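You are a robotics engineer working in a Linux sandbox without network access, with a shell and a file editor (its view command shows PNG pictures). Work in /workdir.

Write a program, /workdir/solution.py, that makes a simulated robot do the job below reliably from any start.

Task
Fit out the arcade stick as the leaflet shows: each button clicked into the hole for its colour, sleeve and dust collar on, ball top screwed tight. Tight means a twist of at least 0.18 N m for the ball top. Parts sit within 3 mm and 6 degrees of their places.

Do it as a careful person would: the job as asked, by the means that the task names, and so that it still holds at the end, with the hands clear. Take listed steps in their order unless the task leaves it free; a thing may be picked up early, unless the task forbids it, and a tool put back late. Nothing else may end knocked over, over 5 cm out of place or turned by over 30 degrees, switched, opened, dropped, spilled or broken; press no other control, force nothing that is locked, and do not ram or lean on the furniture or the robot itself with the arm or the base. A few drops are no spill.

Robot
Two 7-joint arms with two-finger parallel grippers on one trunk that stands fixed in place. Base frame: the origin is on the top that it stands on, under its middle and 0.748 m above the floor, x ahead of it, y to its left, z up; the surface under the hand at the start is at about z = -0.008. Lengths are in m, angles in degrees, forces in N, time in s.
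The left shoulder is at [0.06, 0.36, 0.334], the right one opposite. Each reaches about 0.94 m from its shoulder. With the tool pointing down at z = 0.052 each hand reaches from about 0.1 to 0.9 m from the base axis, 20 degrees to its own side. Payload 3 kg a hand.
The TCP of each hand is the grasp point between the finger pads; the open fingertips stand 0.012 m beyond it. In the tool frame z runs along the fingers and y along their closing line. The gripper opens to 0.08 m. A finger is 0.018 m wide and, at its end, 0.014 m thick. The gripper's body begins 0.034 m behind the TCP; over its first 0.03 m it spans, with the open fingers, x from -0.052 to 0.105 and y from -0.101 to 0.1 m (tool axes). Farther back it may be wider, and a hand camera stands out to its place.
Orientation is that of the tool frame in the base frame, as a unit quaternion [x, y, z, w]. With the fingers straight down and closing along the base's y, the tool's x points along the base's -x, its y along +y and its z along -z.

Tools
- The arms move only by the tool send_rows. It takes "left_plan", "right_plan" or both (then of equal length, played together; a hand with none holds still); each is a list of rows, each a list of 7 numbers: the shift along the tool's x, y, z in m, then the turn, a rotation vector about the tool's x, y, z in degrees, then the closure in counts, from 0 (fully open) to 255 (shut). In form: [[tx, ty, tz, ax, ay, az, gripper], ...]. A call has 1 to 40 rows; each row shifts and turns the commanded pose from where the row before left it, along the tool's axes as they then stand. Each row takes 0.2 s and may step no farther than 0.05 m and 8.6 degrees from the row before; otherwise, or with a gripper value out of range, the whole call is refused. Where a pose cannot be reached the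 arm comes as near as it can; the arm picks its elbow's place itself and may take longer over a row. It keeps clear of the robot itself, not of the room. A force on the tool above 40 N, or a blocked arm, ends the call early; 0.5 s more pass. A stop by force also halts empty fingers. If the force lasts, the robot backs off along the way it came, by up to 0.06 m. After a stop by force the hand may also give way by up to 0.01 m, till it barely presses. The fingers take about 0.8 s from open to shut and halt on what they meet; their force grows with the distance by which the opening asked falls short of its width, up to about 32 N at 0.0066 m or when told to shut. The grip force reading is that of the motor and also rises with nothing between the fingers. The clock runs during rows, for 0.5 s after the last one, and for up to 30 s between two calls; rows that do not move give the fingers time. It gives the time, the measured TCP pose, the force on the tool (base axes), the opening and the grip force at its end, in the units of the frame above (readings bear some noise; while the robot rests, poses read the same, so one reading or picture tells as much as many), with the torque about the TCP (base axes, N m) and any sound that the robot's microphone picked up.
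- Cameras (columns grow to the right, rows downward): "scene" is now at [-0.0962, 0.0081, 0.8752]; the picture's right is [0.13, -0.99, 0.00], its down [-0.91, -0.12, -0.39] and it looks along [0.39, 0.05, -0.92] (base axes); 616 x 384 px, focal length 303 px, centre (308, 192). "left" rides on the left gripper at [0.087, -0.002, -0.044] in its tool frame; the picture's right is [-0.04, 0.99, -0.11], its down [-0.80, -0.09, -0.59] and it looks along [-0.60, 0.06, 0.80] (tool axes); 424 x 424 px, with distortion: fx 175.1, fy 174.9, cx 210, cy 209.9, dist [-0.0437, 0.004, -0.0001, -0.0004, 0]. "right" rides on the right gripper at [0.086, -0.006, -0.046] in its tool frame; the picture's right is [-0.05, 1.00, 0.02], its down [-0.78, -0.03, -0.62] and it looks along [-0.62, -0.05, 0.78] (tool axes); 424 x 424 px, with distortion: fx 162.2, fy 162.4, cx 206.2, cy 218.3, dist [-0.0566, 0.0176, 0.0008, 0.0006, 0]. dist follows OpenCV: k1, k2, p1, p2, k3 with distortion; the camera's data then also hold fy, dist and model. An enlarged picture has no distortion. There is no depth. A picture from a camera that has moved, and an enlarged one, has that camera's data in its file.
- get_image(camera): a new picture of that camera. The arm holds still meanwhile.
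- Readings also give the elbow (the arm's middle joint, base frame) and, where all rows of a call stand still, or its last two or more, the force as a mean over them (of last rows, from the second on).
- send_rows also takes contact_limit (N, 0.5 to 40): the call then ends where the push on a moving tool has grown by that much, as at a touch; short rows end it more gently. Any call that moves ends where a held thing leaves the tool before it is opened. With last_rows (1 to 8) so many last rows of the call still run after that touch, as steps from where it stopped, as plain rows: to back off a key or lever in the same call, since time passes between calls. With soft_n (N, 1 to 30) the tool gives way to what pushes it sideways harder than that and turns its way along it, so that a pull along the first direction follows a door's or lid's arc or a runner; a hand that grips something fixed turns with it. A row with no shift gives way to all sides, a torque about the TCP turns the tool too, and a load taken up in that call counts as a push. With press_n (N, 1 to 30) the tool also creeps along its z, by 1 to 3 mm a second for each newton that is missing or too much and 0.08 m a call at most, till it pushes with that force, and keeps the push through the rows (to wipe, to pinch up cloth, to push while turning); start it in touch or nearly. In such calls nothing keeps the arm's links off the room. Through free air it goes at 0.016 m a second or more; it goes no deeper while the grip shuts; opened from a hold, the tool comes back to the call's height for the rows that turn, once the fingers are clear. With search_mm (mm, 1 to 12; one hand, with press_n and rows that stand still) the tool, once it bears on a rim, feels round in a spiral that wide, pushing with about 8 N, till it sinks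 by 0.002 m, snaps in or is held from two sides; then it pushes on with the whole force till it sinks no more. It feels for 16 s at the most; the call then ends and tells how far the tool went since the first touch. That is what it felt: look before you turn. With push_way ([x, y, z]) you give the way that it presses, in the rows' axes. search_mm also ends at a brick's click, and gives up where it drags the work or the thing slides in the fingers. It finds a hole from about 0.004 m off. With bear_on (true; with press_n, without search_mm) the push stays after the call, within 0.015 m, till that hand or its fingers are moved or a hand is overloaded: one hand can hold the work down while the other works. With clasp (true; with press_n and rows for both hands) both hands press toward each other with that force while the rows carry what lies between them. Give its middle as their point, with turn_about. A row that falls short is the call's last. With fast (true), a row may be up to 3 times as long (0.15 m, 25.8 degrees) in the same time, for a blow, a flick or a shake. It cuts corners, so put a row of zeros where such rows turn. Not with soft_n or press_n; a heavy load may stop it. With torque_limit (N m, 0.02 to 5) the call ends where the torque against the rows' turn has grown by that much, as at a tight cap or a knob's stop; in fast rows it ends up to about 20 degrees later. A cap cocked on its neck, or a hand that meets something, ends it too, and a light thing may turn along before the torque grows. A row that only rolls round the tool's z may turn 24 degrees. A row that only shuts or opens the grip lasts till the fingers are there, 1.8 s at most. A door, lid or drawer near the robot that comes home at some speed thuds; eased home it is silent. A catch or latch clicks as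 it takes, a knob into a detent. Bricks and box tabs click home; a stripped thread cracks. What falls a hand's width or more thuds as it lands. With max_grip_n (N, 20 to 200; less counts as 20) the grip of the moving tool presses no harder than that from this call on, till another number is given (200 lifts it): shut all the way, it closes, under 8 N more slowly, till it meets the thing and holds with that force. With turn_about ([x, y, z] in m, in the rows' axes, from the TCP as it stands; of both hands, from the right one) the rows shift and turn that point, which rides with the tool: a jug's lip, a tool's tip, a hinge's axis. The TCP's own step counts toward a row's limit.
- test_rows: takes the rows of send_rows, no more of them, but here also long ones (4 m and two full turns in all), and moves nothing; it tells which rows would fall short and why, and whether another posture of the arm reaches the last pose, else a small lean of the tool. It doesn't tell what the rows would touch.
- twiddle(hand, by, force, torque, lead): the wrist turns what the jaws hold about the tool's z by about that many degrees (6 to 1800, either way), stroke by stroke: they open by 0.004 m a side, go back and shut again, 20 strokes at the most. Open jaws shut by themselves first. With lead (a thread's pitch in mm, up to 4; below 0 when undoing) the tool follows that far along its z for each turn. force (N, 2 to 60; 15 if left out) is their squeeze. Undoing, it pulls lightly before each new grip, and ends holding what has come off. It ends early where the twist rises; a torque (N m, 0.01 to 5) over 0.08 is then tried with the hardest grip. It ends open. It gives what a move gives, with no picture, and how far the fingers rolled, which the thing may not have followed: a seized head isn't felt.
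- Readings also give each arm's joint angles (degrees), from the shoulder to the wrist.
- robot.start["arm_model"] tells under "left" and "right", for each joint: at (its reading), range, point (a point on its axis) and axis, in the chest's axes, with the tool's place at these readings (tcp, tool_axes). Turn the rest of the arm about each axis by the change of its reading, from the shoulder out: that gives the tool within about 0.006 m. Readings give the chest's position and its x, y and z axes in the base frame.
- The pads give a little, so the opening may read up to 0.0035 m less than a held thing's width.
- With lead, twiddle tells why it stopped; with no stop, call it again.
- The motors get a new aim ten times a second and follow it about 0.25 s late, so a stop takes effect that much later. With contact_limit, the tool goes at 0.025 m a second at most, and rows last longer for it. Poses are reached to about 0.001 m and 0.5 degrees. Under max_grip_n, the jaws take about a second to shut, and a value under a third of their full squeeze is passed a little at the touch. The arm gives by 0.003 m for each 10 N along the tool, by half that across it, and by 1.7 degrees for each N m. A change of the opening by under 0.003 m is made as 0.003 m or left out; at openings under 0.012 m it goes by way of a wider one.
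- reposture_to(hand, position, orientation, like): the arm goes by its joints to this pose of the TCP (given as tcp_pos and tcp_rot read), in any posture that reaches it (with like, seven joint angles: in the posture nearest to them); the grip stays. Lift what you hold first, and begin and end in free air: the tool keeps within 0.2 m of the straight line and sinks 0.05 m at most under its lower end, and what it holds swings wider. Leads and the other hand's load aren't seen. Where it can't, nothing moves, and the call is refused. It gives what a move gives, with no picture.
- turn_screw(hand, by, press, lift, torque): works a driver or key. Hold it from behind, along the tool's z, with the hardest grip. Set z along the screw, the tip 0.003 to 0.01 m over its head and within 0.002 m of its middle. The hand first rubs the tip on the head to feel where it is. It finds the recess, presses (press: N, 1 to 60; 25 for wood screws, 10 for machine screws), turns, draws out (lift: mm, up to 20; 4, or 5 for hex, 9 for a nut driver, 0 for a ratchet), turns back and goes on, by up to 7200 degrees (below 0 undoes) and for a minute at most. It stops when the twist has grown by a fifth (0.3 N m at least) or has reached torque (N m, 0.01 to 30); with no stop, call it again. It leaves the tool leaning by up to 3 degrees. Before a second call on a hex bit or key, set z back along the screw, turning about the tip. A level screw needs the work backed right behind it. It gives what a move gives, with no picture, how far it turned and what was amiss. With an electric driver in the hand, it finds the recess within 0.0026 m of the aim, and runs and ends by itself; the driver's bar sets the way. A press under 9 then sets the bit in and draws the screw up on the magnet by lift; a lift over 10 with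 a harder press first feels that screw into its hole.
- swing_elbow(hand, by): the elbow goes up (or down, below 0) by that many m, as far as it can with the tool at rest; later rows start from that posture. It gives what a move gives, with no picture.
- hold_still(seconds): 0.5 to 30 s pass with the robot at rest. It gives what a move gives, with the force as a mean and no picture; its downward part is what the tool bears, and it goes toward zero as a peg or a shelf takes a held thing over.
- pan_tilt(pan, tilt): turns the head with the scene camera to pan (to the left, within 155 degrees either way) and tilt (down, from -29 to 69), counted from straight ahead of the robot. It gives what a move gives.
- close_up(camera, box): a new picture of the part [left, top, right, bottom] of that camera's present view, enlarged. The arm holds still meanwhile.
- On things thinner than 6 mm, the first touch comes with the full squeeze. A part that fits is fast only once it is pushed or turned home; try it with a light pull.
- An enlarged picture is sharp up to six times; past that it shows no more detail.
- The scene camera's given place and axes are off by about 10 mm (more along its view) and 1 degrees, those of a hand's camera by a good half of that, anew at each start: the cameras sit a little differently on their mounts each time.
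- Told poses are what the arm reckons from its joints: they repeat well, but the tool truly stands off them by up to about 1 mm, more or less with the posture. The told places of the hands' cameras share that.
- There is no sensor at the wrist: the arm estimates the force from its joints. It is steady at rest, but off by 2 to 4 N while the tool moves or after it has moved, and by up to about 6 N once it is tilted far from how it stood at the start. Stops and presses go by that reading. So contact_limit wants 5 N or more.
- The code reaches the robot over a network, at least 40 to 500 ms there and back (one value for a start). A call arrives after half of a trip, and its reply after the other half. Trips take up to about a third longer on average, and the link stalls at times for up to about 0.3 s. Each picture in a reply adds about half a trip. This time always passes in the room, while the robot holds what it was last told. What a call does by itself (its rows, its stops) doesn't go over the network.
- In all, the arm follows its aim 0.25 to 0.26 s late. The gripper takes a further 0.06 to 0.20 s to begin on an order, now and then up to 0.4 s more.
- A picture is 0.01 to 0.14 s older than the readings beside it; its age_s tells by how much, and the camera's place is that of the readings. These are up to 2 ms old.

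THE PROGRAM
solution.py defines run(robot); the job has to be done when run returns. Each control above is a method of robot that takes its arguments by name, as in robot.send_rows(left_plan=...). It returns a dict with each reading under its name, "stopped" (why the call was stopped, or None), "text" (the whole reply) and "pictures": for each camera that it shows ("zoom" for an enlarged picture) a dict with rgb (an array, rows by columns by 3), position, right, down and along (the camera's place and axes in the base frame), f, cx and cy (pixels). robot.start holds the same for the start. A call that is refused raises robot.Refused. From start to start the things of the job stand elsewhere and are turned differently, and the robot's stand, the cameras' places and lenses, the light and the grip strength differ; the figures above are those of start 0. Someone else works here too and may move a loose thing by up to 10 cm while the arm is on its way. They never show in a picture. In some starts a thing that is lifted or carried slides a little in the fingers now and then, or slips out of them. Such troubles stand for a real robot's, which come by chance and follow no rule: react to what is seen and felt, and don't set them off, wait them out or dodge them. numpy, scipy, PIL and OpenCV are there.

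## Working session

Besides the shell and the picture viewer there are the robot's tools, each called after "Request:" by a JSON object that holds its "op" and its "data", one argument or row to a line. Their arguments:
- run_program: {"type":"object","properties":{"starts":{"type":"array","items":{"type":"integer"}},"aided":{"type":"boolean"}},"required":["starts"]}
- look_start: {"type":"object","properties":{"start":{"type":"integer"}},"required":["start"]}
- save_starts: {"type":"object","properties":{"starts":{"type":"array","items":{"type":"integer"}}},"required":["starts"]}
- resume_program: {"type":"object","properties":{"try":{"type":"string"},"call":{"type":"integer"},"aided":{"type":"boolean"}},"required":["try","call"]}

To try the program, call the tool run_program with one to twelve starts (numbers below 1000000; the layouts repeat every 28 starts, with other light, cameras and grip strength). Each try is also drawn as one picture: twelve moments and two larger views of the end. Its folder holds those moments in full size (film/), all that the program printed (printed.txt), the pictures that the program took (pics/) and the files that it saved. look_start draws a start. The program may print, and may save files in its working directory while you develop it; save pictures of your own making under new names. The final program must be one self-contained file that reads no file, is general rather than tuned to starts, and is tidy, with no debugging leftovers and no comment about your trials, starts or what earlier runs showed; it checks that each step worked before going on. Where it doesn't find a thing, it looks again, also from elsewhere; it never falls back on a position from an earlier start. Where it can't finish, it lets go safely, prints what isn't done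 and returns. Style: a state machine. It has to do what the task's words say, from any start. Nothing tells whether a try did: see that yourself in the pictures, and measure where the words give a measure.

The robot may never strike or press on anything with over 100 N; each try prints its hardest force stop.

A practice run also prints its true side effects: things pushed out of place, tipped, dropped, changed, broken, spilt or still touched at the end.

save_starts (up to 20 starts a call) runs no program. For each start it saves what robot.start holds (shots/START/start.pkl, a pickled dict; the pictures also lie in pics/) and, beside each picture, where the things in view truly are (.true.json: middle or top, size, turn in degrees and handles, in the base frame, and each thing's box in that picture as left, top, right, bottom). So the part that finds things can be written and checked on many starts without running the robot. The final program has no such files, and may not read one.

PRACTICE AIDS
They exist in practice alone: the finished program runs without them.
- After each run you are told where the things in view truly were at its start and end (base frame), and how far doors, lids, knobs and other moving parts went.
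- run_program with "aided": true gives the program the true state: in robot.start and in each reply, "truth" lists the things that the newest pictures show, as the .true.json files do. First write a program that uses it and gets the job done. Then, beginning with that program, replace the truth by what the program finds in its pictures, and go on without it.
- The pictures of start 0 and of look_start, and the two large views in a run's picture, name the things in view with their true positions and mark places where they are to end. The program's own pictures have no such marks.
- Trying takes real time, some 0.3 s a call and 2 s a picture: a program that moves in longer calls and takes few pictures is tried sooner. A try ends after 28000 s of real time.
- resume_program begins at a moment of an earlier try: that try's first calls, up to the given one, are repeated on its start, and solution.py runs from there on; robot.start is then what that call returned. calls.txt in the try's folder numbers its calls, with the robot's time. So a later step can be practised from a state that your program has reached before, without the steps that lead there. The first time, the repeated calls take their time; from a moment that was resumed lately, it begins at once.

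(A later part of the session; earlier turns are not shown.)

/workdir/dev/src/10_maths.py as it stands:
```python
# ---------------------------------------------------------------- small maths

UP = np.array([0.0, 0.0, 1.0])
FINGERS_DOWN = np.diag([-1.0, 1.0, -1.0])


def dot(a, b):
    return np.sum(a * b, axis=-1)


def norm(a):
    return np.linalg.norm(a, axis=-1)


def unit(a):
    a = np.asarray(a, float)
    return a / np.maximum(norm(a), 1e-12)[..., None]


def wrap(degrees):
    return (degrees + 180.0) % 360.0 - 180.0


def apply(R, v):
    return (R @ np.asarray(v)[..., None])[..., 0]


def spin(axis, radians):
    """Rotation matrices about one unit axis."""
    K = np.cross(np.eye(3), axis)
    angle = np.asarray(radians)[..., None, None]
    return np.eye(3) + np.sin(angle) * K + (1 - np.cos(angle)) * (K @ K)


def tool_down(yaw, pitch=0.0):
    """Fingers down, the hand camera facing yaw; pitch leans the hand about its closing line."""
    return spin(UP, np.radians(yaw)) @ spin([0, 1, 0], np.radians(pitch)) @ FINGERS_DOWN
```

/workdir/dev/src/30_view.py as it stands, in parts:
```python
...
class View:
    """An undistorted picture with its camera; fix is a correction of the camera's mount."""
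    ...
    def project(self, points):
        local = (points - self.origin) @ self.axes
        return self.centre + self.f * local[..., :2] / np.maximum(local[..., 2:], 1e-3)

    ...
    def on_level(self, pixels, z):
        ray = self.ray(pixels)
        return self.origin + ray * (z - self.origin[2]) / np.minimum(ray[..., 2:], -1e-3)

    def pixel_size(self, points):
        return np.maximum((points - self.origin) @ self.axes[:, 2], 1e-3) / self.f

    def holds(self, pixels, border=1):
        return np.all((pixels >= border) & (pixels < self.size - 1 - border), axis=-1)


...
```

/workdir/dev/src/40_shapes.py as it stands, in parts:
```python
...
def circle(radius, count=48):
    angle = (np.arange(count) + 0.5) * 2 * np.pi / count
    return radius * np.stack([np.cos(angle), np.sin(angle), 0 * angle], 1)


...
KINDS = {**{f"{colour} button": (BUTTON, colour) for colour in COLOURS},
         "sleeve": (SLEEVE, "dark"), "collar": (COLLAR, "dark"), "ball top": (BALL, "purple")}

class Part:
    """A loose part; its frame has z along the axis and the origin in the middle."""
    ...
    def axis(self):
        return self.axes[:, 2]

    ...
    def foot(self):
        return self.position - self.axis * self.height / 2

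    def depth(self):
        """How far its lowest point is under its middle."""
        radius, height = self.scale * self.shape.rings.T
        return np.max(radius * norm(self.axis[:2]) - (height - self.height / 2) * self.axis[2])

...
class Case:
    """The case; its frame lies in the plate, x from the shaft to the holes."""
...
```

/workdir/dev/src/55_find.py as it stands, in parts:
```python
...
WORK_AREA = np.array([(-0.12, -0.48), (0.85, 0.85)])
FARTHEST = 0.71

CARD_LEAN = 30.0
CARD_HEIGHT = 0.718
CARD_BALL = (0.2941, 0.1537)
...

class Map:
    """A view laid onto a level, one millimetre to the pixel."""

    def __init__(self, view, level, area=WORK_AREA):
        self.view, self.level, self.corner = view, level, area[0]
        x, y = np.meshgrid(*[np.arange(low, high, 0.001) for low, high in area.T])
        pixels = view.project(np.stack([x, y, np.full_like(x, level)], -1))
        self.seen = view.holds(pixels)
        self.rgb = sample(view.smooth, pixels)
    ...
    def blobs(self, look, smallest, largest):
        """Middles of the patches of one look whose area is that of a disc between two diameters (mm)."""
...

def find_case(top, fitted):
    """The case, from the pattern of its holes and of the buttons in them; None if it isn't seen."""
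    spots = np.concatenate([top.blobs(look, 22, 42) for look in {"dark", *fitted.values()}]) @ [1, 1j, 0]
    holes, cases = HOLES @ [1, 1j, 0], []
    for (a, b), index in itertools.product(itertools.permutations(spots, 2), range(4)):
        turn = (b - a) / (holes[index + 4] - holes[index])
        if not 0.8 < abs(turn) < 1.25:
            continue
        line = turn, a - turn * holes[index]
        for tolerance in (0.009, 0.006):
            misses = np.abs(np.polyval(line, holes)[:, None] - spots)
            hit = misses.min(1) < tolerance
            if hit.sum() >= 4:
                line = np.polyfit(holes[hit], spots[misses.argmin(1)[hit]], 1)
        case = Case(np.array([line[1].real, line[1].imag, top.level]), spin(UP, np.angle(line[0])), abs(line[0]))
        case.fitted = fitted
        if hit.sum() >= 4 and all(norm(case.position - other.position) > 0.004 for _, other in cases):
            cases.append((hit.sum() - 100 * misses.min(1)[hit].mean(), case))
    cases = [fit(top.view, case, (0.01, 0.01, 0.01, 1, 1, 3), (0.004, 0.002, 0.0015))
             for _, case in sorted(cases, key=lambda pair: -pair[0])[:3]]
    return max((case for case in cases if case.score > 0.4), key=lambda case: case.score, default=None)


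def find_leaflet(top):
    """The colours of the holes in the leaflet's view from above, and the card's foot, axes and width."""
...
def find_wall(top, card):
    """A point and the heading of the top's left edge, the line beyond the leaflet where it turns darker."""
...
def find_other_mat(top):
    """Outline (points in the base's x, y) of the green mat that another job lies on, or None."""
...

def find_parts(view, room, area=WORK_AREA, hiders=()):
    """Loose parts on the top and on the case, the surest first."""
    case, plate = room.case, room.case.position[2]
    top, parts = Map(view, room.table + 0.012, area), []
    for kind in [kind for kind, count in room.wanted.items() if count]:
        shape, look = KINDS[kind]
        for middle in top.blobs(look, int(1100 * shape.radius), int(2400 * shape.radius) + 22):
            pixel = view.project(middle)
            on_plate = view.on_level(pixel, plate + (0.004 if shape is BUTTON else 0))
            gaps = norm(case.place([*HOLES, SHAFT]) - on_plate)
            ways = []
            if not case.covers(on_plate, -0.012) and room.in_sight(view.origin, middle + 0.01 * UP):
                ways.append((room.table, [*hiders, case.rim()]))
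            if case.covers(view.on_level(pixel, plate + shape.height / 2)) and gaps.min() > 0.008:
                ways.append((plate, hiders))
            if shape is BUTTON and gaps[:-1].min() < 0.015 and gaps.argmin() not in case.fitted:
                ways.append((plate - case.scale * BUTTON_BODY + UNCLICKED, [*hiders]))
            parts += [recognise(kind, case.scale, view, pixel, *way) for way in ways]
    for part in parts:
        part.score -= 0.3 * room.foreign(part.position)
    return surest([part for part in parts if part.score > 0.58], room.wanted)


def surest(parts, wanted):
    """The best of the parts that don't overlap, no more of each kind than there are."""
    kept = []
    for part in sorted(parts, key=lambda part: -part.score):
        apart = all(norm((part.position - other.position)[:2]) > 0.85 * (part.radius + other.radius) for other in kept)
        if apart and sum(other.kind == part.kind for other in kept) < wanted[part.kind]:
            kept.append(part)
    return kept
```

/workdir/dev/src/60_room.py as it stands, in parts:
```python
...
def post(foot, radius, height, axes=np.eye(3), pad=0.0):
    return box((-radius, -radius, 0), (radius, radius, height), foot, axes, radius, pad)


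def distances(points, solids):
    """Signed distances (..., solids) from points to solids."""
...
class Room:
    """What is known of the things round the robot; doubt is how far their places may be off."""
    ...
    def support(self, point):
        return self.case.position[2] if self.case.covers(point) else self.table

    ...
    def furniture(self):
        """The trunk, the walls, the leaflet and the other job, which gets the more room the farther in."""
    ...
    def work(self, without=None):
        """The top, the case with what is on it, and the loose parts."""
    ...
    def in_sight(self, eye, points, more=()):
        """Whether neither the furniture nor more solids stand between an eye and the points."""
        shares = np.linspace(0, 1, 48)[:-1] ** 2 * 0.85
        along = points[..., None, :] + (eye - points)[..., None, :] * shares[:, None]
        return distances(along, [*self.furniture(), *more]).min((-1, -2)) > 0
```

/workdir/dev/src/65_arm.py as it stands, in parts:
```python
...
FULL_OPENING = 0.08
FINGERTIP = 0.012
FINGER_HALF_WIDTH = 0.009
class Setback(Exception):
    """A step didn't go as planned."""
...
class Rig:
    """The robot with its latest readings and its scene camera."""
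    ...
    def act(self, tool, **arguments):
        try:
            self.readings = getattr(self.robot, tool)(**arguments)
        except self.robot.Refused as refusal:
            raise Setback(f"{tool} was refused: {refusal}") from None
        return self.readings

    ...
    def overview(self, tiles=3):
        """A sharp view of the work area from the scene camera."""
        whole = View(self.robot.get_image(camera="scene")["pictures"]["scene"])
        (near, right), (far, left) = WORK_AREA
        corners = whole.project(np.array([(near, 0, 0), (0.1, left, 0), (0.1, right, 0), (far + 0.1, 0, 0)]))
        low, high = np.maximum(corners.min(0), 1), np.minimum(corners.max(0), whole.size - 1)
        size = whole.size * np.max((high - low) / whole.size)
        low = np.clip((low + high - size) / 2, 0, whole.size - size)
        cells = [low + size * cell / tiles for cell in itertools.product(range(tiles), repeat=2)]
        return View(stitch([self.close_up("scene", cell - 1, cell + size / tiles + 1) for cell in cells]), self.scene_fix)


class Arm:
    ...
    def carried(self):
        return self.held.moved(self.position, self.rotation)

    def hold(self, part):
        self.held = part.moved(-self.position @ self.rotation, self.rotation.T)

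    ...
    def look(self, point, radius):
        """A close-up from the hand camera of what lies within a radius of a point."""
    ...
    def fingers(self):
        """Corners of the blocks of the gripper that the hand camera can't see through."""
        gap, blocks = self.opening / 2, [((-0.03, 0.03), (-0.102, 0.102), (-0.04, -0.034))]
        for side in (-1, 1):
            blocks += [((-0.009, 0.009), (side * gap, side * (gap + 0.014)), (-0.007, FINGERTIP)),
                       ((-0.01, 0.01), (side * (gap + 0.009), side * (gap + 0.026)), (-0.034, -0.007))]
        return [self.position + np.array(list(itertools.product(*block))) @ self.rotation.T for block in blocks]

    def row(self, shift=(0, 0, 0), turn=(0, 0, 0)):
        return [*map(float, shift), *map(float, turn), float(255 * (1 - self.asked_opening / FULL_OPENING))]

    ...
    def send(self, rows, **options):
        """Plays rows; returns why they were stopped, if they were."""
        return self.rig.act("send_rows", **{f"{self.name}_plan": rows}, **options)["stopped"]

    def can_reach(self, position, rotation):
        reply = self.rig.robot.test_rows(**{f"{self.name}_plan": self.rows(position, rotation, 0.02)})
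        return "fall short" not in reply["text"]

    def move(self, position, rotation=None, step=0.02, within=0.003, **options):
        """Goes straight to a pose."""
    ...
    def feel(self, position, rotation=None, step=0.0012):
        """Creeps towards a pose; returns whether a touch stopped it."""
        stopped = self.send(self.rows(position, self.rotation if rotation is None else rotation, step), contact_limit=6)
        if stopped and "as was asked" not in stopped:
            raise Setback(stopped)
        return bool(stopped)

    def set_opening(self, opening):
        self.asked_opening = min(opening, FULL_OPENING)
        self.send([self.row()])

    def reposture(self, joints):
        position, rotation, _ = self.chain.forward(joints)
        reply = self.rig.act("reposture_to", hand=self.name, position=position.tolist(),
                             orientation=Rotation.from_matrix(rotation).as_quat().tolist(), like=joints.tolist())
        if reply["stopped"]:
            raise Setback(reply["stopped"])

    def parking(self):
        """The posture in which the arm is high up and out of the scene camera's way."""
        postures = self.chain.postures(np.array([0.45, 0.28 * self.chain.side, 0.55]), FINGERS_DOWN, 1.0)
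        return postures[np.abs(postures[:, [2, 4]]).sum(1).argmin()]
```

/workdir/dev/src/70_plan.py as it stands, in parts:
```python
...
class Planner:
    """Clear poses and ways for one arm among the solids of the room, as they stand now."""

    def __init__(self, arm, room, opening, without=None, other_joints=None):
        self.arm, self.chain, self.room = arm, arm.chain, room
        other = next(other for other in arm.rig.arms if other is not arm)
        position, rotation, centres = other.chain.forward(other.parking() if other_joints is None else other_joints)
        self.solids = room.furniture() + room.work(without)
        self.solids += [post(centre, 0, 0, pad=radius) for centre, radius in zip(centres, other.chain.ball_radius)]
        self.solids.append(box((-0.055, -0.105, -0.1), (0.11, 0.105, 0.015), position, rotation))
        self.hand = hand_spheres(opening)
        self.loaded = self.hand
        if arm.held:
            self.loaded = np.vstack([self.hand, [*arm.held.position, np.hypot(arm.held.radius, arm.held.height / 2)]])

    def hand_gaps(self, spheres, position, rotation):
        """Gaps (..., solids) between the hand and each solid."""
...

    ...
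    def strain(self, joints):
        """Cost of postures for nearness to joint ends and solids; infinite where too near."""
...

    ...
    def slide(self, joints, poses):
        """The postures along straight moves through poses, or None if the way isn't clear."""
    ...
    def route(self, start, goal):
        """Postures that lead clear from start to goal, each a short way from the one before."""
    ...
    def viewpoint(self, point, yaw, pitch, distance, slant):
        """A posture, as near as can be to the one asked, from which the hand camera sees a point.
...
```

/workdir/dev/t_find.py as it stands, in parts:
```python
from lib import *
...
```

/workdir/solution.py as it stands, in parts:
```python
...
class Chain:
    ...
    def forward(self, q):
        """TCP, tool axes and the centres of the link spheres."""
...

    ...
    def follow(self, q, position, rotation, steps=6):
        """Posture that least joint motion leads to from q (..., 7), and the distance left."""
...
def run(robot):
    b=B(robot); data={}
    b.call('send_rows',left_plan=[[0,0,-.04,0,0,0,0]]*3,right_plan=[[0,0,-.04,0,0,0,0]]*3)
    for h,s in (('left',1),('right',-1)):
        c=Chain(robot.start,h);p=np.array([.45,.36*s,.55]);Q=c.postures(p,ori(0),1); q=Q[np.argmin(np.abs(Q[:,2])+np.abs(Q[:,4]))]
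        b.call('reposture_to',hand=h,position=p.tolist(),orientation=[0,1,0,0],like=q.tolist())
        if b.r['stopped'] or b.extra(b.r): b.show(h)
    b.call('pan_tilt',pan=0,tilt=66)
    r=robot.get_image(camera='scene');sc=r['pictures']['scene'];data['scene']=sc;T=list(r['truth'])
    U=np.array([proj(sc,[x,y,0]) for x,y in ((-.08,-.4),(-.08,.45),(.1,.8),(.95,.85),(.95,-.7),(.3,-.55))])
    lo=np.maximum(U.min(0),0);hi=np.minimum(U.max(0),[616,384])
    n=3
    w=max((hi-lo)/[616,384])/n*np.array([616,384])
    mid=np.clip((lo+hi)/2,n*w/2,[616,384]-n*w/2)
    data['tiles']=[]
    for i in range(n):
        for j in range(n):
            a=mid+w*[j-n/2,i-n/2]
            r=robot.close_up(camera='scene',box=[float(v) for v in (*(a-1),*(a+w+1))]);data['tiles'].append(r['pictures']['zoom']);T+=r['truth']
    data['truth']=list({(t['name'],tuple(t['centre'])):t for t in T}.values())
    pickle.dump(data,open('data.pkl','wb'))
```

```bash
cd /workdir/dev; cat > src/75_grips.py <<'E'
# ---------------------------------------------------------------- ways to take and to place

CARRY_HEIGHT = 0.055
PITCH_TIERS = [(0,), (-10, 10), (-20, 20), (-15, 15, -25, 30), (40, -30)]
RIGHTING_PITCHES = (55, 50, 45, 35, -25, -20, -10)


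def lowest_tip(rotation):
    """The lowest edge of the fingertips, from the TCP."""
    lean = rotation[2, 0]
    return rotation @ (-np.sign(lean) * FINGER_HALF_WIDTH * (abs(lean) > 0.05), 0, FINGERTIP)


def upright_pitch(held):
    """The pitch of the hand at which a held part stands upright."""
    return np.degrees(np.arctan2(held.axis[0], -held.axis[2]))


def grip_point(part, rotation, room):
    """Where the TCP goes to take a part."""
    rise = part.scale * part.shape.grip_height - part.height / 2
    if part.tilt > 30:
        rise = min(rise, 0.0065) if part.tilt < 135 else -0.003
    point = part.position + part.axis * rise
    floor = room.support(part.position) + (0.0045 if part.shape is COLLAR else 0.0025)
    return np.array([*point[:2], max(point[2], floor - lowest_tip(rotation)[2])])


def release_point(held, seat, rotation, room):
    """Where the TCP is when a held part is as far into its seat as the fingers can take it."""
    point = seat.position - rotation @ held.position
    if held.shape is BALL:
        return point + UP * held.scale * (SHAFT_HEIGHT - SHAFT_SHOULDER)
    floor = room.case.position[2] + (0.0058 if held.shape is BUTTON else 0.003)
    return np.array([*point[:2], max(point[2] + 0.001, floor - lowest_tip(rotation)[2])])


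def entry_height(seat, room):
    """The height at which a part's foot first meets its seat."""
    return room.case.position[2] + (0 if seat.shape is BUTTON else seat.scale * SHAFT_HEIGHT)


def approach_opening(part):
    width = part.scale * part.shape.width if part.tilt < 135 else 2 * part.radius
    return width + 0.014


def release_opening(part):
    return part.scale * part.shape.width + 0.007


def stances(planner, pitches, aim, hover, yaws=range(0, 360, 15), watched=None):
    """Stances at aim(rotation), the best first; the camera should see the watched point from above them."""
    found, room = [], planner.room
    for pitch, yaw in itertools.product(pitches, yaws):
        rotation = tool_down(yaw, pitch)
        low = aim(rotation)
        high = np.array([*low[:2], max(hover, low[2] + 0.025)])
        stance = planner.stance(pitch, rotation, low, high, (pitch / 20) ** 2)
        if stance and watched is not None:
            seen = room.in_sight(high + rotation @ planner.arm.eye, watched + circle(0.012, 6), room.work()[1:2])
            stance = stance._replace(cost=stance.cost + 6 * (1 - seen.mean()))
        found += [stance] if stance else []
    return sorted(found, key=stance_cost)


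def taking_stances(arm, room, part, pitches):
    planner = Planner(arm, room, approach_opening(part), without=part)
    heading = np.degrees(np.arctan2(part.axis[1], part.axis[0]))
    yaws = (heading, heading + 180) if 10 < part.tilt < 170 else range(0, 360, 15)
    watched = np.array([*part.position[:2], room.support(part.position) + 0.007])
    return stances(planner, pitches, lambda rotation: grip_point(part, rotation, room),
                   room.case.position[2] + CARRY_HEIGHT, yaws, watched)


def seating_stances(arm, room, held, seat):
    planner = Planner(arm, room, release_opening(held))
    pitch = upright_pitch(held)
    hover = entry_height(seat, room) + 0.028 - (tool_down(0, pitch) @ held.foot)[2]
    return stances(planner, [pitch], lambda rotation: release_point(held, seat, rotation, room), hover, range(0, 360, 10))


def as_held(part, stance):
    return part.moved(-stance.low @ stance.rotation, stance.rotation.T)


def plan_fetch(arms, room, part, seat):
    """Stances to take a part from, the best first, and whether it can go from them straight to its seat."""
    direct, indirect = [], []
    for pitches in PITCH_TIERS if part.tilt < 30 else [RIGHTING_PITCHES]:
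        for arm, pitch in itertools.product(arms, pitches):
            takes = taking_stances(arm, room, part, [pitch])
            if part.tilt > 10:
                indirect += [take._replace(cost=0.1 * take.cost + righting_left(as_held(part, take))) for take in takes]
            elif takes:
                seats = seating_stances(arm, room, as_held(part, takes[0]), seat)
                direct += [take._replace(cost=take.cost + seats[0].cost) for take in takes if seats]
                indirect += takes
        if any(stance.cost < 8 for stance in direct):
            break
    return sorted(direct or indirect, key=stance_cost), bool(direct)


def righting_left(held):
    """By how many degrees the hand's easy pitches fall short of standing a held part up."""
    return max(0.0, abs(wrap(upright_pitch(held) - 12)) - 25)


def free_spots(room, near):
    """Places on the top with room all round them, the nearest first."""
    x, y = np.meshgrid(np.arange(0.1, 0.6, 0.04), np.arange(-0.3, 0.6, 0.04))
    spots = np.stack([x.ravel(), y.ravel(), np.full(x.size, room.table)], 1)
    gaps = distances(spots, room.furniture() + room.work()[1:]).min(1)
    order = np.argsort(norm(spots - near) - 3 * np.minimum(gaps, 0.09))
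    return spots[order][gaps[order] > 0.045]
E
cat > src/58_calibrate.py <<'E'
def adjust(sightings, case):
    """Fixes for the cameras' mounts and the true case, from the case as it was fitted in several views.

    sightings are (camera's name, view, case in that view).
    """
    cameras = sorted({name for name, _, _ in sightings})
    marks = np.array([*HOLES, SHAFT])
    pixels = [view.project(seen.place(marks)) for _, view, seen in sightings]

    def unpack(x):
        found = Case(x[:3], spin(UP, x[3]), x[4])
        found.fitted = case.fitted
        return dict(zip(cameras, x[5:].reshape(-1, 6))), found

    def misses(x):
        fixes, found = unpack(x)
        terms = [fix / np.repeat([0.008, 0.015], 3) for fix in fixes.values()]
        for (name, view, _), seen in zip(sightings, pixels):
            view, points = View(view.picture, fixes[name]), found.place(marks)
            terms.append(((view.project(points) - seen) * view.pixel_size(points)[:, None] / 0.0005)[view.holds(seen)])
        return np.concatenate([np.ravel(term) for term in terms])

    guess = [*case.position, np.arctan2(case.axes[1, 0], case.axes[0, 0]), case.scale, *np.zeros(6 * len(cameras))]
    best = least_squares(misses, least_squares(misses, guess).x, loss="soft_l1")
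    return *unpack(best.x), 0.0005 * np.sqrt(np.mean(best.fun ** 2))
E
cat > src/80_job.py <<'E'
# ---------------------------------------------------------------- the job

Step = namedtuple("Step", "kind hole")

# yaw, pitch, distance, slant
CALIBRATION_VIEWS = [(0, 0, 0.24, 25), (-60, 25, 0.17, 40), (-130, 0, 0.17, 35), (-40, -20, 0.25, 15),
                     (40, 0, 0.16, 35), (90, 28, 0.24, 15), (150, 0, 0.17, 35)]
PRESS_FORCE = 28
TIGHTENING_TORQUE = 0.3
MOST_TRIES = 14


class Job:
    """The state machine: each state does one thing, checks it, and returns the next state."""

    def __init__(self, robot):
        self.rig = Rig(robot)
        self.arms = self.rig.arms
        self.room = Room([arm.chain.shoulder for arm in self.arms])
        self.steps = None
        self.arm = self.part = self.stance = self.overview = None
        self.last_seen = None
        self.avoided = []
        self.tries = 0

    def run(self):
        state = self.make_way
        while state:
            try:
                state = state()
            except Setback as setback:
                print(f"{state.__name__}: {setback}")
                self.tries += 1
                state = self.recover if self.tries <= MOST_TRIES else self.finish

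    @property
    def seat(self):
        return self.room.seat(*self.steps[0])

    # ------------------------------------------------------------ getting to know the place

    def make_way(self):
        """Raises both arms out of the scene camera's view."""
        for arm in self.arms:
            arm.move(np.array([*arm.position[:2], max(arm.position[2], 0.42)]), step=0.04)
        for arm in sorted(self.arms, key=lambda arm: arm.position[1] * arm.chain.side):
            arm.reposture(arm.parking())
        self.rig.act("pan_tilt", pan=0, tilt=66)
        return self.survey

    def survey(self):
        """Finds the case and reads the leaflet."""
        self.overview = self.rig.overview()
        self.room.case = find_case(Map(self.overview, CASE_HEIGHT), {})
        if not self.room.case:
            raise Setback("the case isn't in sight")
        self.read_room()
        return self.calibrate

    def calibrate(self):
        """Looks at the case from several sides to learn its size and how the cameras really sit."""
        room, sightings = self.room, [("scene", self.overview, self.room.case)]
        for arm in self.arms:
            self.use(arm)
            middle = room.case.place(HOLES.mean(0))
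            for wish in CALIBRATION_VIEWS:
                view = self.view_from(middle, 0.1, wish[0] - 45 * arm.chain.side, *wish[1:])
                seen = view and find_case(Map(view, middle[2], around(middle, 0.2)), {}, arm.fingers())
                if seen:
                    sightings.append((arm.name, view, seen))
                    middle[:2] = seen.place(HOLES.mean(0))[:2]
        fixes, case, error = adjust(sightings, room.case)
        if len(sightings) < 5 or error > 0.001:
            raise Setback("the views of the case don't agree")
        for arm in self.arms:
            arm.fix = fixes.get(arm.name, arm.fix)
        self.rig.scene_fix, room.case, room.doubt = fixes["scene"], case, 0.0
        self.overview = View(self.overview.picture, self.rig.scene_fix)
        colours = self.read_room()
        self.steps = [Step(f"{colours[hole]} button", hole) for hole in (3, 2, 1, 0, 7, 6, 5, 4)]
        self.steps += [Step(kind, None) for kind in ("sleeve", "collar", "ball top")]
        return self.choose

    def read_room(self):
        """Enters what the overview shows into the room; returns the colours that the leaflet gives the holes."""
        room = self.room
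        top = Map(self.overview, room.table)
        leaflet = find_leaflet(top)
        if not leaflet:
            raise Setback("the leaflet can't be read")
        colours, room.card = leaflet
        room.wall, room.other_mat = find_wall(top, room.card), find_other_mat(top)
        room.parts = find_parts(self.overview, room)
        return colours

    # ------------------------------------------------------------ fetching a part

    def choose(self):
        """Picks the part, the arm and the grip for the next step."""
        if not self.steps:
            return self.finish
        self.tries += 1
        if self.tries > MOST_TRIES:
            return self.finish
        options = []
        for part in [part for part in self.room.parts if part.kind == self.steps[0].kind]:
            takes, direct = plan_fetch(self.arms, self.room, part, self.seat)
            extra = 20 * (not direct) + 30 * (part.score < SURE)
            options += [(take.cost + extra + (take.arm is not self.arm) + self.dislike(take), take, part) for take in takes]
        if not options:
            return self.search
        _, self.stance, self.part = min(options, key=lambda option: option[0])
        return self.approach

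    def approach(self):
        """Goes over the part and sees where it is now."""
        arm, stance, room, expected = self.stance.arm, self.stance, self.room, self.part
        self.last_seen = expected.position
        self.use(arm)
        self.avoided.append(stance)
        self.travel(stance.joints)
        arm.set_opening(approach_opening(expected))
        view = arm.look(expected.position, 0.06)
        fresh = self.note_parts(view, expected.position, 0.07, expected)
        near = [part for part in fresh if part.kind == expected.kind and norm(part.position - expected.position) < 0.015]
        if not near:
            self.note_parts(arm.look(expected.position, 0.14), expected.position, 0.16)
            return self.choose
        self.part = near[0]
        low = grip_point(self.part, stance.rotation, room)
        planner = Planner(arm, room, arm.asked_opening, without=self.part)
        if self.part.axis @ expected.axis < 0.98 or planner.hand_gaps(planner.hand, low, stance.rotation).min() < 0.0005:
            return self.choose
        if not arm.can_reach(low, stance.rotation):
            return self.choose
        self.avoided.pop()
        self.stance = stance._replace(low=low, high=np.array([*low[:2], stance.high[2]]))
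        return self.grasp

    def grasp(self):
        """Lowers the fingers round the part, shuts them and lifts."""
        arm, stance, part = self.arm, self.stance, self.part
        over = part.position[2] + part.height / 2 + 0.006 - lowest_tip(stance.rotation)[2]
        arm.move(stance.high, stance.rotation)
        arm.move(np.array([*stance.low[:2], min(over, stance.high[2])]), stance.rotation, step=0.012)
        if arm.feel(stance.low, stance.rotation, step=0.003) and arm.position[2] > stance.low[2] + 0.002:
            self.avoided.append(stance)
            raise Setback(f"the hand met something on its way down to the {part.kind}")
        arm.set_opening(0)
        arm.send([arm.row()] * 2)
        if not part.scale * part.shape.width - 0.0045 < arm.opening < 2 * part.radius + 0.001:
            raise Setback(f"the fingers didn't get the {part.kind}")
        arm.hold(part)
        self.room.parts.remove(part)
        arm.move(stance.high, stance.rotation, step=0.012)
        return self.carry

    def search(self):
        """Looks for a missing part: from above, then with the hand cameras where it may be hidden."""
        room, kind = self.room, self.steps[0].kind
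        self.use(None)
        self.overview = self.rig.overview()
        self.follow_case(find_case(Map(self.overview, room.case.position[2]), room.case.fitted), self.overview)
        room.parts = find_parts(self.overview, room)
        x, y = np.meshgrid(np.arange(-0.06, FARTHEST, 0.025), np.arange(-0.4, 0.8, 0.025))
        cells = np.stack([x.ravel(), y.ravel(), np.full(x.size, room.table + 0.008)], 1)
        cells = cells[distances(cells, room.furniture() + room.work()[1:2]).min(1) > 0.005]
        screens = room.work()[1:2] + [solid for arm in self.arms for solid in arm.solids(arm.joints)]
        middle = room.case.position if self.last_seen is None else self.last_seen
        chance = np.where(room.in_sight(self.overview.origin, cells, screens), 0.03, 1.0)
        chance *= np.exp(-(norm(cells - middle) / 0.3) ** 2)
        for _ in range(16):
            if any(part.kind == kind and part.score >= SURE for part in room.parts):
                break
            cell = cells[np.argmax(np.exp(-(norm(cells[:, None] - cells) / 0.08) ** 2) @ chance * chance ** 0.3)]
            chance[norm(cells - cell) < 0.03] *= 0.1
            towards_case = np.degrees(np.arctan2(*(room.case.position - cell)[1::-1]))
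            for arm in sorted(self.arms, key=lambda arm: abs(norm((cell - arm.chain.shoulder)[:2]) - 0.55)):
                self.use(arm)
                view = self.view_from(cell, 0.13, towards_case, 0, 0.22, 20)
                if view:
                    self.note_parts(view, cell, 0.17)
                    seen = view.holds(view.project(cells), 25) & room.in_sight(view.origin, cells, screens[:1])
                    chance[seen & (norm(cells - cell) < 0.13)] *= 0.01
                    break
        return self.choose

    # ------------------------------------------------------------ fitting a part

    def carry(self):
        """Brings the part over its seat, if this grip can seat it."""
        arm = self.arm
        if not self.check_grip() or abs(arm.held.axis[1]) > 0.06:
            return self.set_down
        places = seating_stances(arm, self.room, arm.held, self.seat)
        return self.insert if self.bring(places) else self.set_down

    def insert(self):
        """Lines the part up with its seat by sight, lowers it by touch and lets go."""
        arm, room, rotation = self.arm, self.room, self.stance.rotation
        planned = self.seat.position
        self.look_at_case(self.seat.position)
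        if norm(self.seat.position - planned) > 0.006:
            return self.carry
        seat, entry = self.seat, entry_height(self.seat, room)
        for gap in (0.005, 0.002):
            if not self.check_grip() or (rotation @ arm.held.axis)[2] < np.cos(np.radians(2.5)):
                arm.move(self.stance.high, rotation)
                self.tries += 1
                return self.carry
            aim = np.array([*seat.position[:2], entry + gap]) - rotation @ arm.held.foot
            arm.move(np.array([*aim[:2], arm.position[2] - 0.001]), rotation)
            arm.move(aim, rotation, step=0.005, within=0.0004, contact_limit=10)
        low = release_point(arm.held, seat, rotation, room)
        arm.feel(low - 0.003 * UP * (seat.shape is BALL), rotation)
        if arm.carried().foot[2] > entry - 0.003 and seat.shape is not BALL:
            self.feel_in()
        self.let_go()
        return self.check_seat

    def feel_in(self):
        """Searches for the seat with a part that has come to bear on its rim."""
        arm = self.arm
        arm.send([arm.row()] * 3, press_n=8, search_mm=3, push_way=(-UP @ arm.rotation).tolist())

    def check_seat(self):
        """Sees whether the part has come to rest in its seat."""
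        seat, room = self.seat, self.room
        rise = {BUTTON: UNCLICKED, BALL: seat.scale * (SHAFT_HEIGHT - SHAFT_SHOULDER)}.get(seat.shape, 0)
        if not self.sees_at(seat.moved(rise * UP)):
            raise Setback(f"the {seat.kind} isn't in its seat")
        return {BUTTON: self.press, BALL: self.screw}.get(seat.shape, self.tick_off)

    def press(self):
        """Pushes the button home with the shut fingers."""
        arm, room, seat = self.arm, self.room, self.seat
        crown = seat.position + UP * seat.height / 2
        arm.set_opening(0)
        planner = Planner(arm, room, 0)
        for pitches in PITCH_TIERS:
            if self.bring(stances(planner, pitches, lambda rotation: crown - lowest_tip(rotation), arm.position[2])):
                break
        else:
            raise Setback("the button can't be reached for pressing")
        stance = self.stance
        arm.move(stance.low + UP * (UNCLICKED + 0.003), stance.rotation, step=0.008, contact_limit=10)
        arm.feel(stance.low - 0.002 * UP, stance.rotation)
        arm.send([arm.row()] * 10, press_n=PRESS_FORCE, push_way=(-UP @ arm.rotation).tolist())
        clicked = "snap" in self.rig.readings["text"]
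        arm.move(stance.high, stance.rotation, step=0.01)
        if not clicked:
            raise Setback("the button didn't click")
        return self.tick_off

    def screw(self):
        """Turns the ball top on, stroke by stroke, till it resists."""
        return self.finish

    def tick_off(self):
        kind, hole = self.steps.pop(0)
        if hole is None:
            self.room.on_shaft.append(kind)
        else:
            self.room.case.fitted[hole] = KINDS[kind][1]
        self.room.wanted[kind] -= 1
        self.tries, self.avoided, self.last_seen = 0, [], None
        print(f"fitted: {kind}")
        return self.choose

    def set_down(self):
        """Stands the part on a free spot, as upright as the hand can, to take it anew."""
        arm, room, held = self.arm, self.room, self.arm.held
        planner = Planner(arm, room, approach_opening(held))
        wished = upright_pitch(held)
        pitches = sorted({float(np.clip(wished, -limit / 2, limit)) for limit in range(10, 70, 6)}, key=abs)[::-1]
        for pitch, spot in itertools.product(pitches, free_spots(room, arm.position)[:24:2]):
            def aim(rotation):
                turned = held.moved(0, rotation)
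                return spot + UP * turned.depth() - turned.position

            places = stances(planner, [pitch], aim, room.case.position[2] + CARRY_HEIGHT, range(0, 360, 30))
            standing = Part(held.kind, held.scale, spot + UP * held.height / 2)
            if places and plan_fetch(self.arms, room, standing, self.seat)[1] and self.bring(places):
                break
        else:
            raise Setback(f"there is no place to set the {held.kind} down")
        if not arm.feel(self.stance.low + 0.012 * UP, self.stance.rotation, step=0.004):
            arm.feel(self.stance.low, self.stance.rotation)
        self.let_go()
        standing.score = SURE
        room.parts.append(standing)
        return self.choose

    # ------------------------------------------------------------ trouble and the end

    def recover(self):
        """Gets the hand up and clear, and finds out what has become of the part."""
        arm, room = self.arm, self.room
        if self.steps is None:
            self.arm = None
            return self.make_way
        if arm is None:
            return self.choose
        arm.send([arm.row()] * 2)
        if arm.held and arm.opening < 0.6 * arm.held.shape.width:
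            self.last_seen, arm.held = arm.position, None
        if not arm.held and arm.opening > 0.003:
            arm.set_opening(max(arm.asked_opening, arm.opening + 0.008))
        arm.move(np.array([*arm.position[:2], max(arm.position[2], room.case.position[2] + CARRY_HEIGHT)]), step=0.01)
        if arm.held:
            return self.carry
        return self.search

    def finish(self):
        """Lets go, takes the hands away and tells what isn't done."""
        try:
            self.use(None)
        except Setback as setback:
            print(f"finish: {setback}")
        if self.steps is None:
            print("not done: nothing was fitted")
        for kind, hole in self.steps or []:
            print(f"not done: {kind}" + ("" if hole is None else f" in hole {hole + 1}"))

    # ------------------------------------------------------------ moving

    def use(self, arm):
        """Makes an arm the working one, after the other has been parked."""
        if self.arm and self.arm is not arm:
            self.travel(self.arm.parking())
        self.arm = arm

    def travel(self, joints):
        """Takes the working arm to a posture by a clear way."""
        for posture in Planner(self.arm, self.room, self.arm.opening).route(self.arm.joints, joints):
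            self.arm.reposture(posture)

    def bring(self, places):
        """Takes the hand over one of the stances, in straight lines if it can; returns whether it got there."""
        arm = self.arm
        planner = Planner(arm, self.room, arm.opening)
        places = sorted(places, key=lambda place: place.cost + self.dislike(place) + angle_between(place.rotation, arm.rotation) / 90)
        for place, rise in itertools.product([place for place in places if place.cost < places[0].cost + 2][:6], (0, 0.035, 0.1)):
            level = max(arm.position[2], place.high[2]) + rise
            poses = [(np.array([*arm.position[:2], level]), arm.rotation), (np.array([*place.high[:2], level]), place.rotation),
                     (place.high, place.rotation)]
            run = planner.slide(arm.joints, poses)
            if run is not None and planner.strain(arm.chain.follow(run[-1:], place.low, place.rotation)[0])[0] < 1.5 + planner.strain(place.joints[None])[0]:
                for position, rotation in poses:
                    if norm(position - arm.position) > 0.003 or angle_between(rotation, arm.rotation) > 2:
                        arm.move(position, rotation)
                break
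        else:
            if not places:
                return False
            place = places[0]
            self.travel(place.joints)
        self.stance = place
        if not arm.can_reach(place.low, place.rotation):
            self.avoided.append(place)
            raise Setback("the arm can't go down there")
        return True

    def dislike(self, stance):
        """Extra cost for stances like those that have failed in this step."""
        return 4 * sum(other.arm is stance.arm and norm(other.low - stance.low) < 0.02
                       and angle_between(other.rotation, stance.rotation) < 25 for other in self.avoided)

    def let_go(self):
        arm = self.arm
        self.last_seen = arm.position
        arm.set_opening(arm.opening + 0.008)
        arm.held = None
        arm.move(self.stance.high, self.stance.rotation, step=0.01)

    # ------------------------------------------------------------ looking

    def view_from(self, point, radius, *wish):
        """A close-up of a point from about the wished side, or None if the working arm can't see it."""
        joints = Planner(self.arm, self.room, FULL_OPENING).viewpoint(point + UP * (0.005 + self.room.doubt), *wish)
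        if joints is None:
            return None
        self.travel(joints)
        return self.arm.look(point, radius)

    def note_parts(self, view, middle, radius, expected=None):
        """Brings the room's parts up to date with a hand camera's view; returns those that it shows."""
        room = self.room
        fresh = find_parts(view, room, around(middle, radius), self.arm.fingers(), expected)
        old = [part for part in room.parts if part is not expected]

        def trust(part):
            if part in fresh:
                return part.score + (part.score >= SURE)
            return part.score - 0.3 * (norm(part.position - middle) < 0.7 * radius)

        room.parts = surest(fresh + old, room.wanted, trust)
        return [part for part in room.parts if part in fresh]

    def look_at_case(self, point):
        """Measures the case anew near a point, and looks farther if it has been moved."""
        arm, case = self.arm, self.room.case
        point = np.array([*point[:2], case.position[2]])
        seen = fit(arm.look(point, 0.085), case, CASE_SLACK, (0.005, 0.002, 0.001), arm.fingers())
        if seen.score > 0.55:
            self.room.case = seen
            return
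        view = arm.look(point, 0.25)
        if not self.follow_case(find_case(Map(view, point[2], around(point, 0.3)), case.fitted, arm.fingers()), view):
            raise Setback("the case isn't where it was")

    def follow_case(self, seen, view):
        """Takes over the place of the case as it was seen; returns whether it was seen."""
        case = self.room.case
        if seen and norm(seen.rim() - case.rim())[:2].max() > 0.004:
            moved = copy.copy(case)
            moved.position = view.on_level(view.project(seen.position), case.position[2])
            moved.axes = spin(UP, np.arctan2(seen.axes[1, 0], seen.axes[0, 0]))
            self.room.case = fit(view, moved, CASE_SLACK, (0.005, 0.002, 0.001))
        return seen is not None

    def check_grip(self):
        """Sees how the part sits in the fingers now; returns whether that could be made out."""
        arm = self.arm
        if arm.opening < 0.6 * arm.held.shape.width:
            raise Setback(f"the {arm.held.kind} has left the fingers")
        part, hiders = arm.carried(), arm.fingers()
        view = arm.look(part.position, 0.032)
        best = fit(view, part, (0.0003, 0.0005, 0.0005, 0.2, 0.2, 0), (0.0015, 0.001), hiders, arm.rotation)
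        slid = fit(view, part, (0.003, 0.0007, 0.004, 1, 6, 1), (0.01, 0.004, 0.002, 0.001, 0.001), hiders, arm.rotation)
        if slid.score > best.score + 0.1:
            best = slid
        if best.score > 0.55:
            arm.hold(best)
        return best.score > 0.55

    def sees_at(self, part):
        """Whether the hand camera sees a part close to where it is said to be."""
        view = self.arm.look(part.position, 0.035)
        seen = fit(view, part, (0.0005, 0.0005, 0.002, 0.5, 0.5, 0), (0.004, 0.002, 0.001), self.arm.fingers())
        return seen.score > 0.55 and norm(seen.position - part.position) < 0.0022


def run(robot):
    Job(robot).run()
E
python - <<'E'
p='/workdir/dev/src/55_find.py';s=open(p).read()
s=s.replace("def find_case(top, fitted):","def find_case(top, fitted, hiders=()):").replace("(0.004, 0.002, 0.0015))","(0.004, 0.003, 0.002, 0.001), hiders)")
s=s.replace("FARTHEST = 0.71\n","FARTHEST = 0.71\nSURE = 0.7\nCASE_SLACK = (0.003, 0.003, 0.0001, 0, 0, 0.5)\n")
s=s.replace("class Map:",'''def around(point, radius):
    return np.array([point[:2] - radius, point[:2] + radius])


class Map:''')
s=s.replace("def find_parts(view, room, area=WORK_AREA, hiders=()):","def find_parts(view, room, area=WORK_AREA, hiders=(), expected=None):")
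s=s.replace('''        for middle in top.blobs(look, int(1100 * shape.radius), int(2400 * shape.radius) + 22):
''','''        middles = list(top.blobs(look, int(1100 * shape.radius), int(2400 * shape.radius) + 22))
        for middle in middles + ([expected.position] if expected and expected.kind == kind else []):
''')
s=s.replace("def surest(parts, wanted):","def surest(parts, wanted, trust=lambda part: part.score):").replace("    for part in sorted(parts, key=lambda part: -part.score):\n        apart","    for part in sorted(parts, key=trust, reverse=True):\n        apart")
open(p,'w').write(s)
p='/workdir/dev/src/10_maths.py';s=open(p).read()
s=s.replace("def tool_down(",'''def angle_between(a, b):
    """Degrees between two orientations."""
    return np.degrees(Rotation.from_matrix(a.T @ b).magnitude())


def tool_down(''')
open(p,'w').write(s)
p='/workdir/dev/src/70_plan.py';s=open(p).read()
a=s.index("        position, rotation, centres = other.chain");b=s.index("        self.hand = hand_spheres")
s=s[:a]+"        self.solids = room.furniture() + room.work(without) + other.solids(other.parking())\n"+s[b:]
s=s.replace(", other_joints=None","")
open(p,'w').write(s)
p='/workdir/dev/src/65_arm.py';s=open(p).read()
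s=s.replace("    def row(self",'''    def solids(self, joints):
        """The arm in a posture, as an obstacle."""
        position, rotation, centres = self.chain.forward(joints)
        links = [post(centre, 0, 0, pad=radius) for centre, radius in zip(centres, self.chain.ball_radius)]
        return links + [box((-0.055, -0.105, -0.1), (0.11, 0.105, 0.015), position, rotation)]

    def row(self''')
open(p,'w').write(s)
E
cat > debug.py <<'E'


# ======== DEV ONLY
import pickle, time, sys, os
np.set_printoptions(precision=1, suppress=True, linewidth=200)
LOG = open('log.txt', 'w'); REC = []; TRUTH = []; NCALL = [0]; T0 = time.time()
def log(*a): print(f'[{NCALL[0]}]', *a, file=LOG, flush=True)
_print = print
def print(*a, **k):
    if 'file' in k: return _print(*a, **k)
    log('PRINT', *a)
    if not str(a[0]).startswith('fitted'): _print(f'[{NCALL[0]}]', *[str(x)[:150] for x in a])
NAMES = {'sleeve': 'shaft sleeve', 'collar': 'dust collar', 'ball top': 'ball top', **{c + ' button': c + ' arcade button' for c in COLOURS}}
def err(p):
    T = [t for t in TRUTH if t['name'] == NAMES[p.kind]]
    if not T: return ''
    t = min(T, key=lambda t: norm(p.position - t['centre']))
    return f"err {(p.position - t['centre']) * 1e3} truetilt {t['tilt']}"
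def desc(p): return f'{p.kind} {p.position * 1e3} tilt {p.tilt:.1f} s {p.score:.2f} {err(p)}'
class Proxy:
    def __init__(s, r): s.r = r; s.start = r.start; s.Refused = r.Refused
    def __getattr__(s, n):
        def f(**k):
            NCALL[0] += 1
            r = getattr(s.r, n)(**k)
            if r.get('pictures') and 'truth' in r: TRUTH[:] = r['truth']
            ex = [l[:200] for l in r['text'].split('\n') if l and not l.startswith(('t:', 'left_', 'right_', 'chest', 'head', 'every row'))]
            if n in ('send_rows', 'reposture_to', 'twiddle'):
                h = k.get('hand') or ('left' if 'left_plan' in k else 'right')
                o = {a: b for a, b in k.items() if a in ('contact_limit', 'press_n', 'torque_limit', 'search_mm', 'soft_n')}
                log('   .', n[:4], h[0], len(k.get(h + '_plan', [])), o or '', 't', r['t'], np.array(r[h + '_tcp_pos']) * 1e3, 'F', np.array(r[h + '_contact_force']), 'Mz', r[h + '_moment'][2], 'op', r[h + '_opening'], np.round(r[h + '_joint angles']).astype(int) if n != 'send_rows' else '', r['stopped'] or '', ex or '')
            elif n == 'test_rows' and ex: log('   . test', ex)
            return r
        return f
def wrapf(owner, name, after):
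    g = owner[name] if isinstance(owner, dict) else getattr(owner, name)
    @functools.wraps(g)
    def f(*a, **k):
        t = time.process_time(); r = g(*a, **k); after(r, time.process_time() - t, *a, **k); return r
    owner.__setitem__(name, f) if isinstance(owner, dict) else setattr(owner, name, f)
def st(r, dt, j):
    log('STATE ->', r and r.__name__, f'cpu {dt:.1f}')
    if r and r.__name__ in ('approach', 'insert'):
        s = j.stance; log('  stance', j.steps[0], s.arm.name, f'cost {s.cost:.1f} pitch {s.pitch:.0f} yaw {np.degrees(np.arctan2(-s.rotation[0, 1], s.rotation[1, 1])):.0f}', s.low * 1e3)
for n in 'make_way survey calibrate choose approach grasp search carry insert check_seat press screw tick_off set_down recover inspect'.split():
    if hasattr(Job, n): wrapf(Job, n, st)
def ff(r, dt, view, body, slack, reaches, hiders=(), frame=None):
    who = sys._getframe(2).f_code.co_name
    if who in ('attempt', '<listcomp>', 'find_case'): return
    if isinstance(r, Part): log('  fit', who, desc(r), 'moved', (r.position - body.position) @ (np.eye(3) if frame is None else frame) * 1e3)
    else: log('  fit', who, f'case s {r.score:.2f} moved', (r.position - body.position) * 1e3, f'{angle_between(r.axes, body.axes):.2f}')
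    REC.append((NCALL[0], who, {k: v for k, v in view.picture.items() if k != 'rgb'}, view.origin, view.axes, {k: copy.copy(v) for k, v in vars(body).items() if k != 'shape'}, r.position, r.axes, hiders, frame, list(TRUTH)))
wrapf(globals(), 'fit', ff)
def fp(r, dt, view, room, area=None, hiders=(), expected=None):
    for p in r:
        log('  found', desc(p))
        if expected and p.kind == expected.kind: REC.append((NCALL[0], 'hover', {k: v for k, v in view.picture.items() if k != 'rgb'}, view.origin, view.axes, {k: v for k, v in vars(p).items() if k != 'shape'}, p.position, p.axes, [*hiders, room.case.rim()], None, list(TRUTH)))
wrapf(globals(), 'find_parts', fp)
def ad(r, dt, S, c):
    T = [t for t in TRUTH if 'case' in t['name']]
    log('ADJUST', [(n[0], round(float(c.score), 2)) for n, v, c in S], f'rms {r[2] * 1e3:.2f} k {r[1].scale:.4f}', r[1].position * 1e3, T and (T[0]['centre'], T[0]['size'], T[0]['foot_top_z']), 'table %.1f' % (r[1].position[2] * 1e3 - 50 * r[1].scale), {n: (f[:3] * 1e3, np.degrees(f[3:])) for n, f in r[0].items()})
wrapf(globals(), 'adjust', ad)
def run(robot):
    j = Job(Proxy(robot))
    try: j.run()
    finally:
        pickle.dump(REC, open('rec.pkl', 'wb')); _print('left', j.steps and len(j.steps), 'real %.0f s cpu %.0f' % (time.time() - T0, time.process_time()))
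E
cat > build.sh <<'E'
#!/bin/bash
# build.sh [debug|extra files...] : cat src/*.py (+ extras) into solution.py
cd /workdir/dev
python - "$@" <<'P'
import glob,sys
s='\n\n\n'.join(open(f).read().strip('\n') for f in sorted(glob.glob('src/*.py')))+'\n'
for x in sys.argv[1:]: s+=open('debug.py' if x=='debug' else x).read()
compile(s,'solution.py','exec');open('../solution.py','w').write(s);print(s.count('\n'),'lines')
P
E
chmod +x build.sh; ./build.sh debug
```

```text
1751 lines
```

Request:
{"op": "run_program", "data": {
  "starts": [3],
  "aided": true
}}

```text
start 3: the program crashed; ended at 7 s after 7 calls; force stops 0; side effects: none; picture: runs/013_start3/film.png
truly, at the start (base frame, m): arcade stick case middle [0.311, 0.057, 0.038], turned -101.0 degrees; shaft sleeve middle [0.126, 0.171, 0.007], turned 100.0 degrees; dust collar middle [0.47, 0.132, -0.001], turned 45.0 degrees; red arcade button middle [0.12, 0.031, 0.008], turned -16.0 degrees; blue arcade button middle [0.161, -0.023, 0.008], turned 110.0 degrees; green arcade button middle [0.416, 0.237, 0.008], turned 36.0 degrees; yellow arcade button middle [0.46, -0.133, 0.008], turned -176.0 degrees; green arcade button middle [0.415, -0.26, 0.008], turned 162.0 degrees; yellow arcade button middle [0.077, -0.059, 0.008], turned -99.0 degrees; red arcade button middle [0.29, -0.208, 0.008], turned 152.0 degrees; blue arcade button middle [0.307, 0.263, 0.008], turned -151.0 degrees; ball top middle [0.429, -0.053, 0.011], turned -14.0 degrees; arcade stick leaflet middle [0.619, 0.051, 0.12], turned -91.0 degrees; dust filter middle [0.384, -0.335, -0.003], turned -90.0 degrees; white fan middle [0.378, -0.423, 0.001], turned -64.0 degrees; thumb nut middle [0.411, -0.472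, 0.0], turned 128.0 degrees
truly, at the end (base frame, m): arcade stick case middle [0.311, 0.057, 0.038], turned -101.0 degrees; shaft sleeve middle [0.126, 0.171, 0.007], turned 100.0 degrees; dust collar middle [0.47, 0.132, -0.001], turned 45.0 degrees; red arcade button middle [0.12, 0.031, 0.008], turned -16.0 degrees; blue arcade button middle [0.161, -0.023, 0.008], turned 110.0 degrees; green arcade button middle [0.416, 0.237, 0.008], turned 36.0 degrees; yellow arcade button middle [0.46, -0.133, 0.008], turned -176.0 degrees; green arcade button middle [0.415, -0.26, 0.008], turned 162.0 degrees; yellow arcade button middle [0.077, -0.059, 0.008], turned -99.0 degrees; red arcade button middle [0.29, -0.208, 0.008], turned 152.0 degrees; blue arcade button middle [0.307, 0.263, 0.008], turned -151.0 degrees; ball top middle [0.429, -0.053, 0.011], turned -14.0 degrees; second window handle middle [0.782, -0.174, 0.53], turned to 0.0 degrees (shut 0.0, open 90.0); second window sash middle [0.848, -0.283, 0.743], turned to 0.0 degrees (shut 0.0, open 80.0)
truly, parts that move: second window sash turns from 0 (shut) to 80 (open) degrees: 0 at the start, 0 to 0 on the way, 0 at the end; second window handle turns from 0 (shut) to 90 (open) degrees: 0 at the start, 0 to 0 on the way, 0 at the end
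left None real 4 s cpu 1
Traceback (most recent call last):
  File "solution.py", line 1749, in run
    try: j.run()
         ~~~~~^^
  File "solution.py", line 1269, in run
    state = state()
  File "solution.py", line 1723, in f
    t = time.process_time(); r = g(*a, **k); after(r, time.process_time() - t, *a, **k); return r
                                 ~^^^^^^^^^
  File "solution.py", line 1292, in survey
    self.overview = self.rig.overview()
                    ~~~~~~~~~~~~~~~~~^^
  File "solution.py", line 863, in overview
    return View(stitch([self.close_up("scene", cell - 1, cell + size / tiles + 1) for cell in cells]), self.scene_fix)
                        ~~~~~~~~~~~~~^^^^^^^^^^^^^^^^^^^^^^^^^^^^^^^^^^^^^^^^^^^^
  File "solution.py", line 852, in close_up
    return self.robot.close_up(camera=camera, box=[float(v) for v in (*low, *high)])["pictures"]["zoom"]
           ~~~~~~~~~~~~~~~~~~~^^^^^^^^^^^^^^^^^^^^^^^^^^^^^^^^^^^^^^^^^^^^^^^^^^^^^^
  File "solution.py", line 1709, in f
    r = getattr(s.r, n)(**k)
Refused: -1.0 is not a number from 0 to 616
```

```bash
cd /workdir/dev; python - <<'E'
p='/workdir/dev/src/65_arm.py';s=open(p).read()
s=s.replace('''        size = whole.size * np.max((high - low) / whole.size)
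        low = np.clip((low + high - size) / 2, 0, whole.size - size)
        cells''','''        size = whole.size * min(0.98, np.max((high - low) / whole.size))
        low = np.clip((low + high - size) / 2, 2, whole.size - size - 2)
        cells''').replace('''        low = np.clip((low + high - size) / 2, 0, whole.size - size)
        return''','''        low = np.clip((low + high - size) / 2, 1, whole.size - size - 1)
        return''')
open(p,'w').write(s)
E
wc -l src/*; ./build.sh debug
```

```text
   15 src/00_head.py
   42 src/10_maths.py
  106 src/20_kinematics.py
   58 src/30_view.py
  122 src/40_shapes.py
  119 src/50_fit.py
  194 src/55_find.py
   25 src/58_calibrate.py
  104 src/60_room.py
  180 src/65_arm.py
  135 src/70_plan.py
  115 src/75_grips.py
  445 src/80_job.py
 1660 total
1751 lines
```

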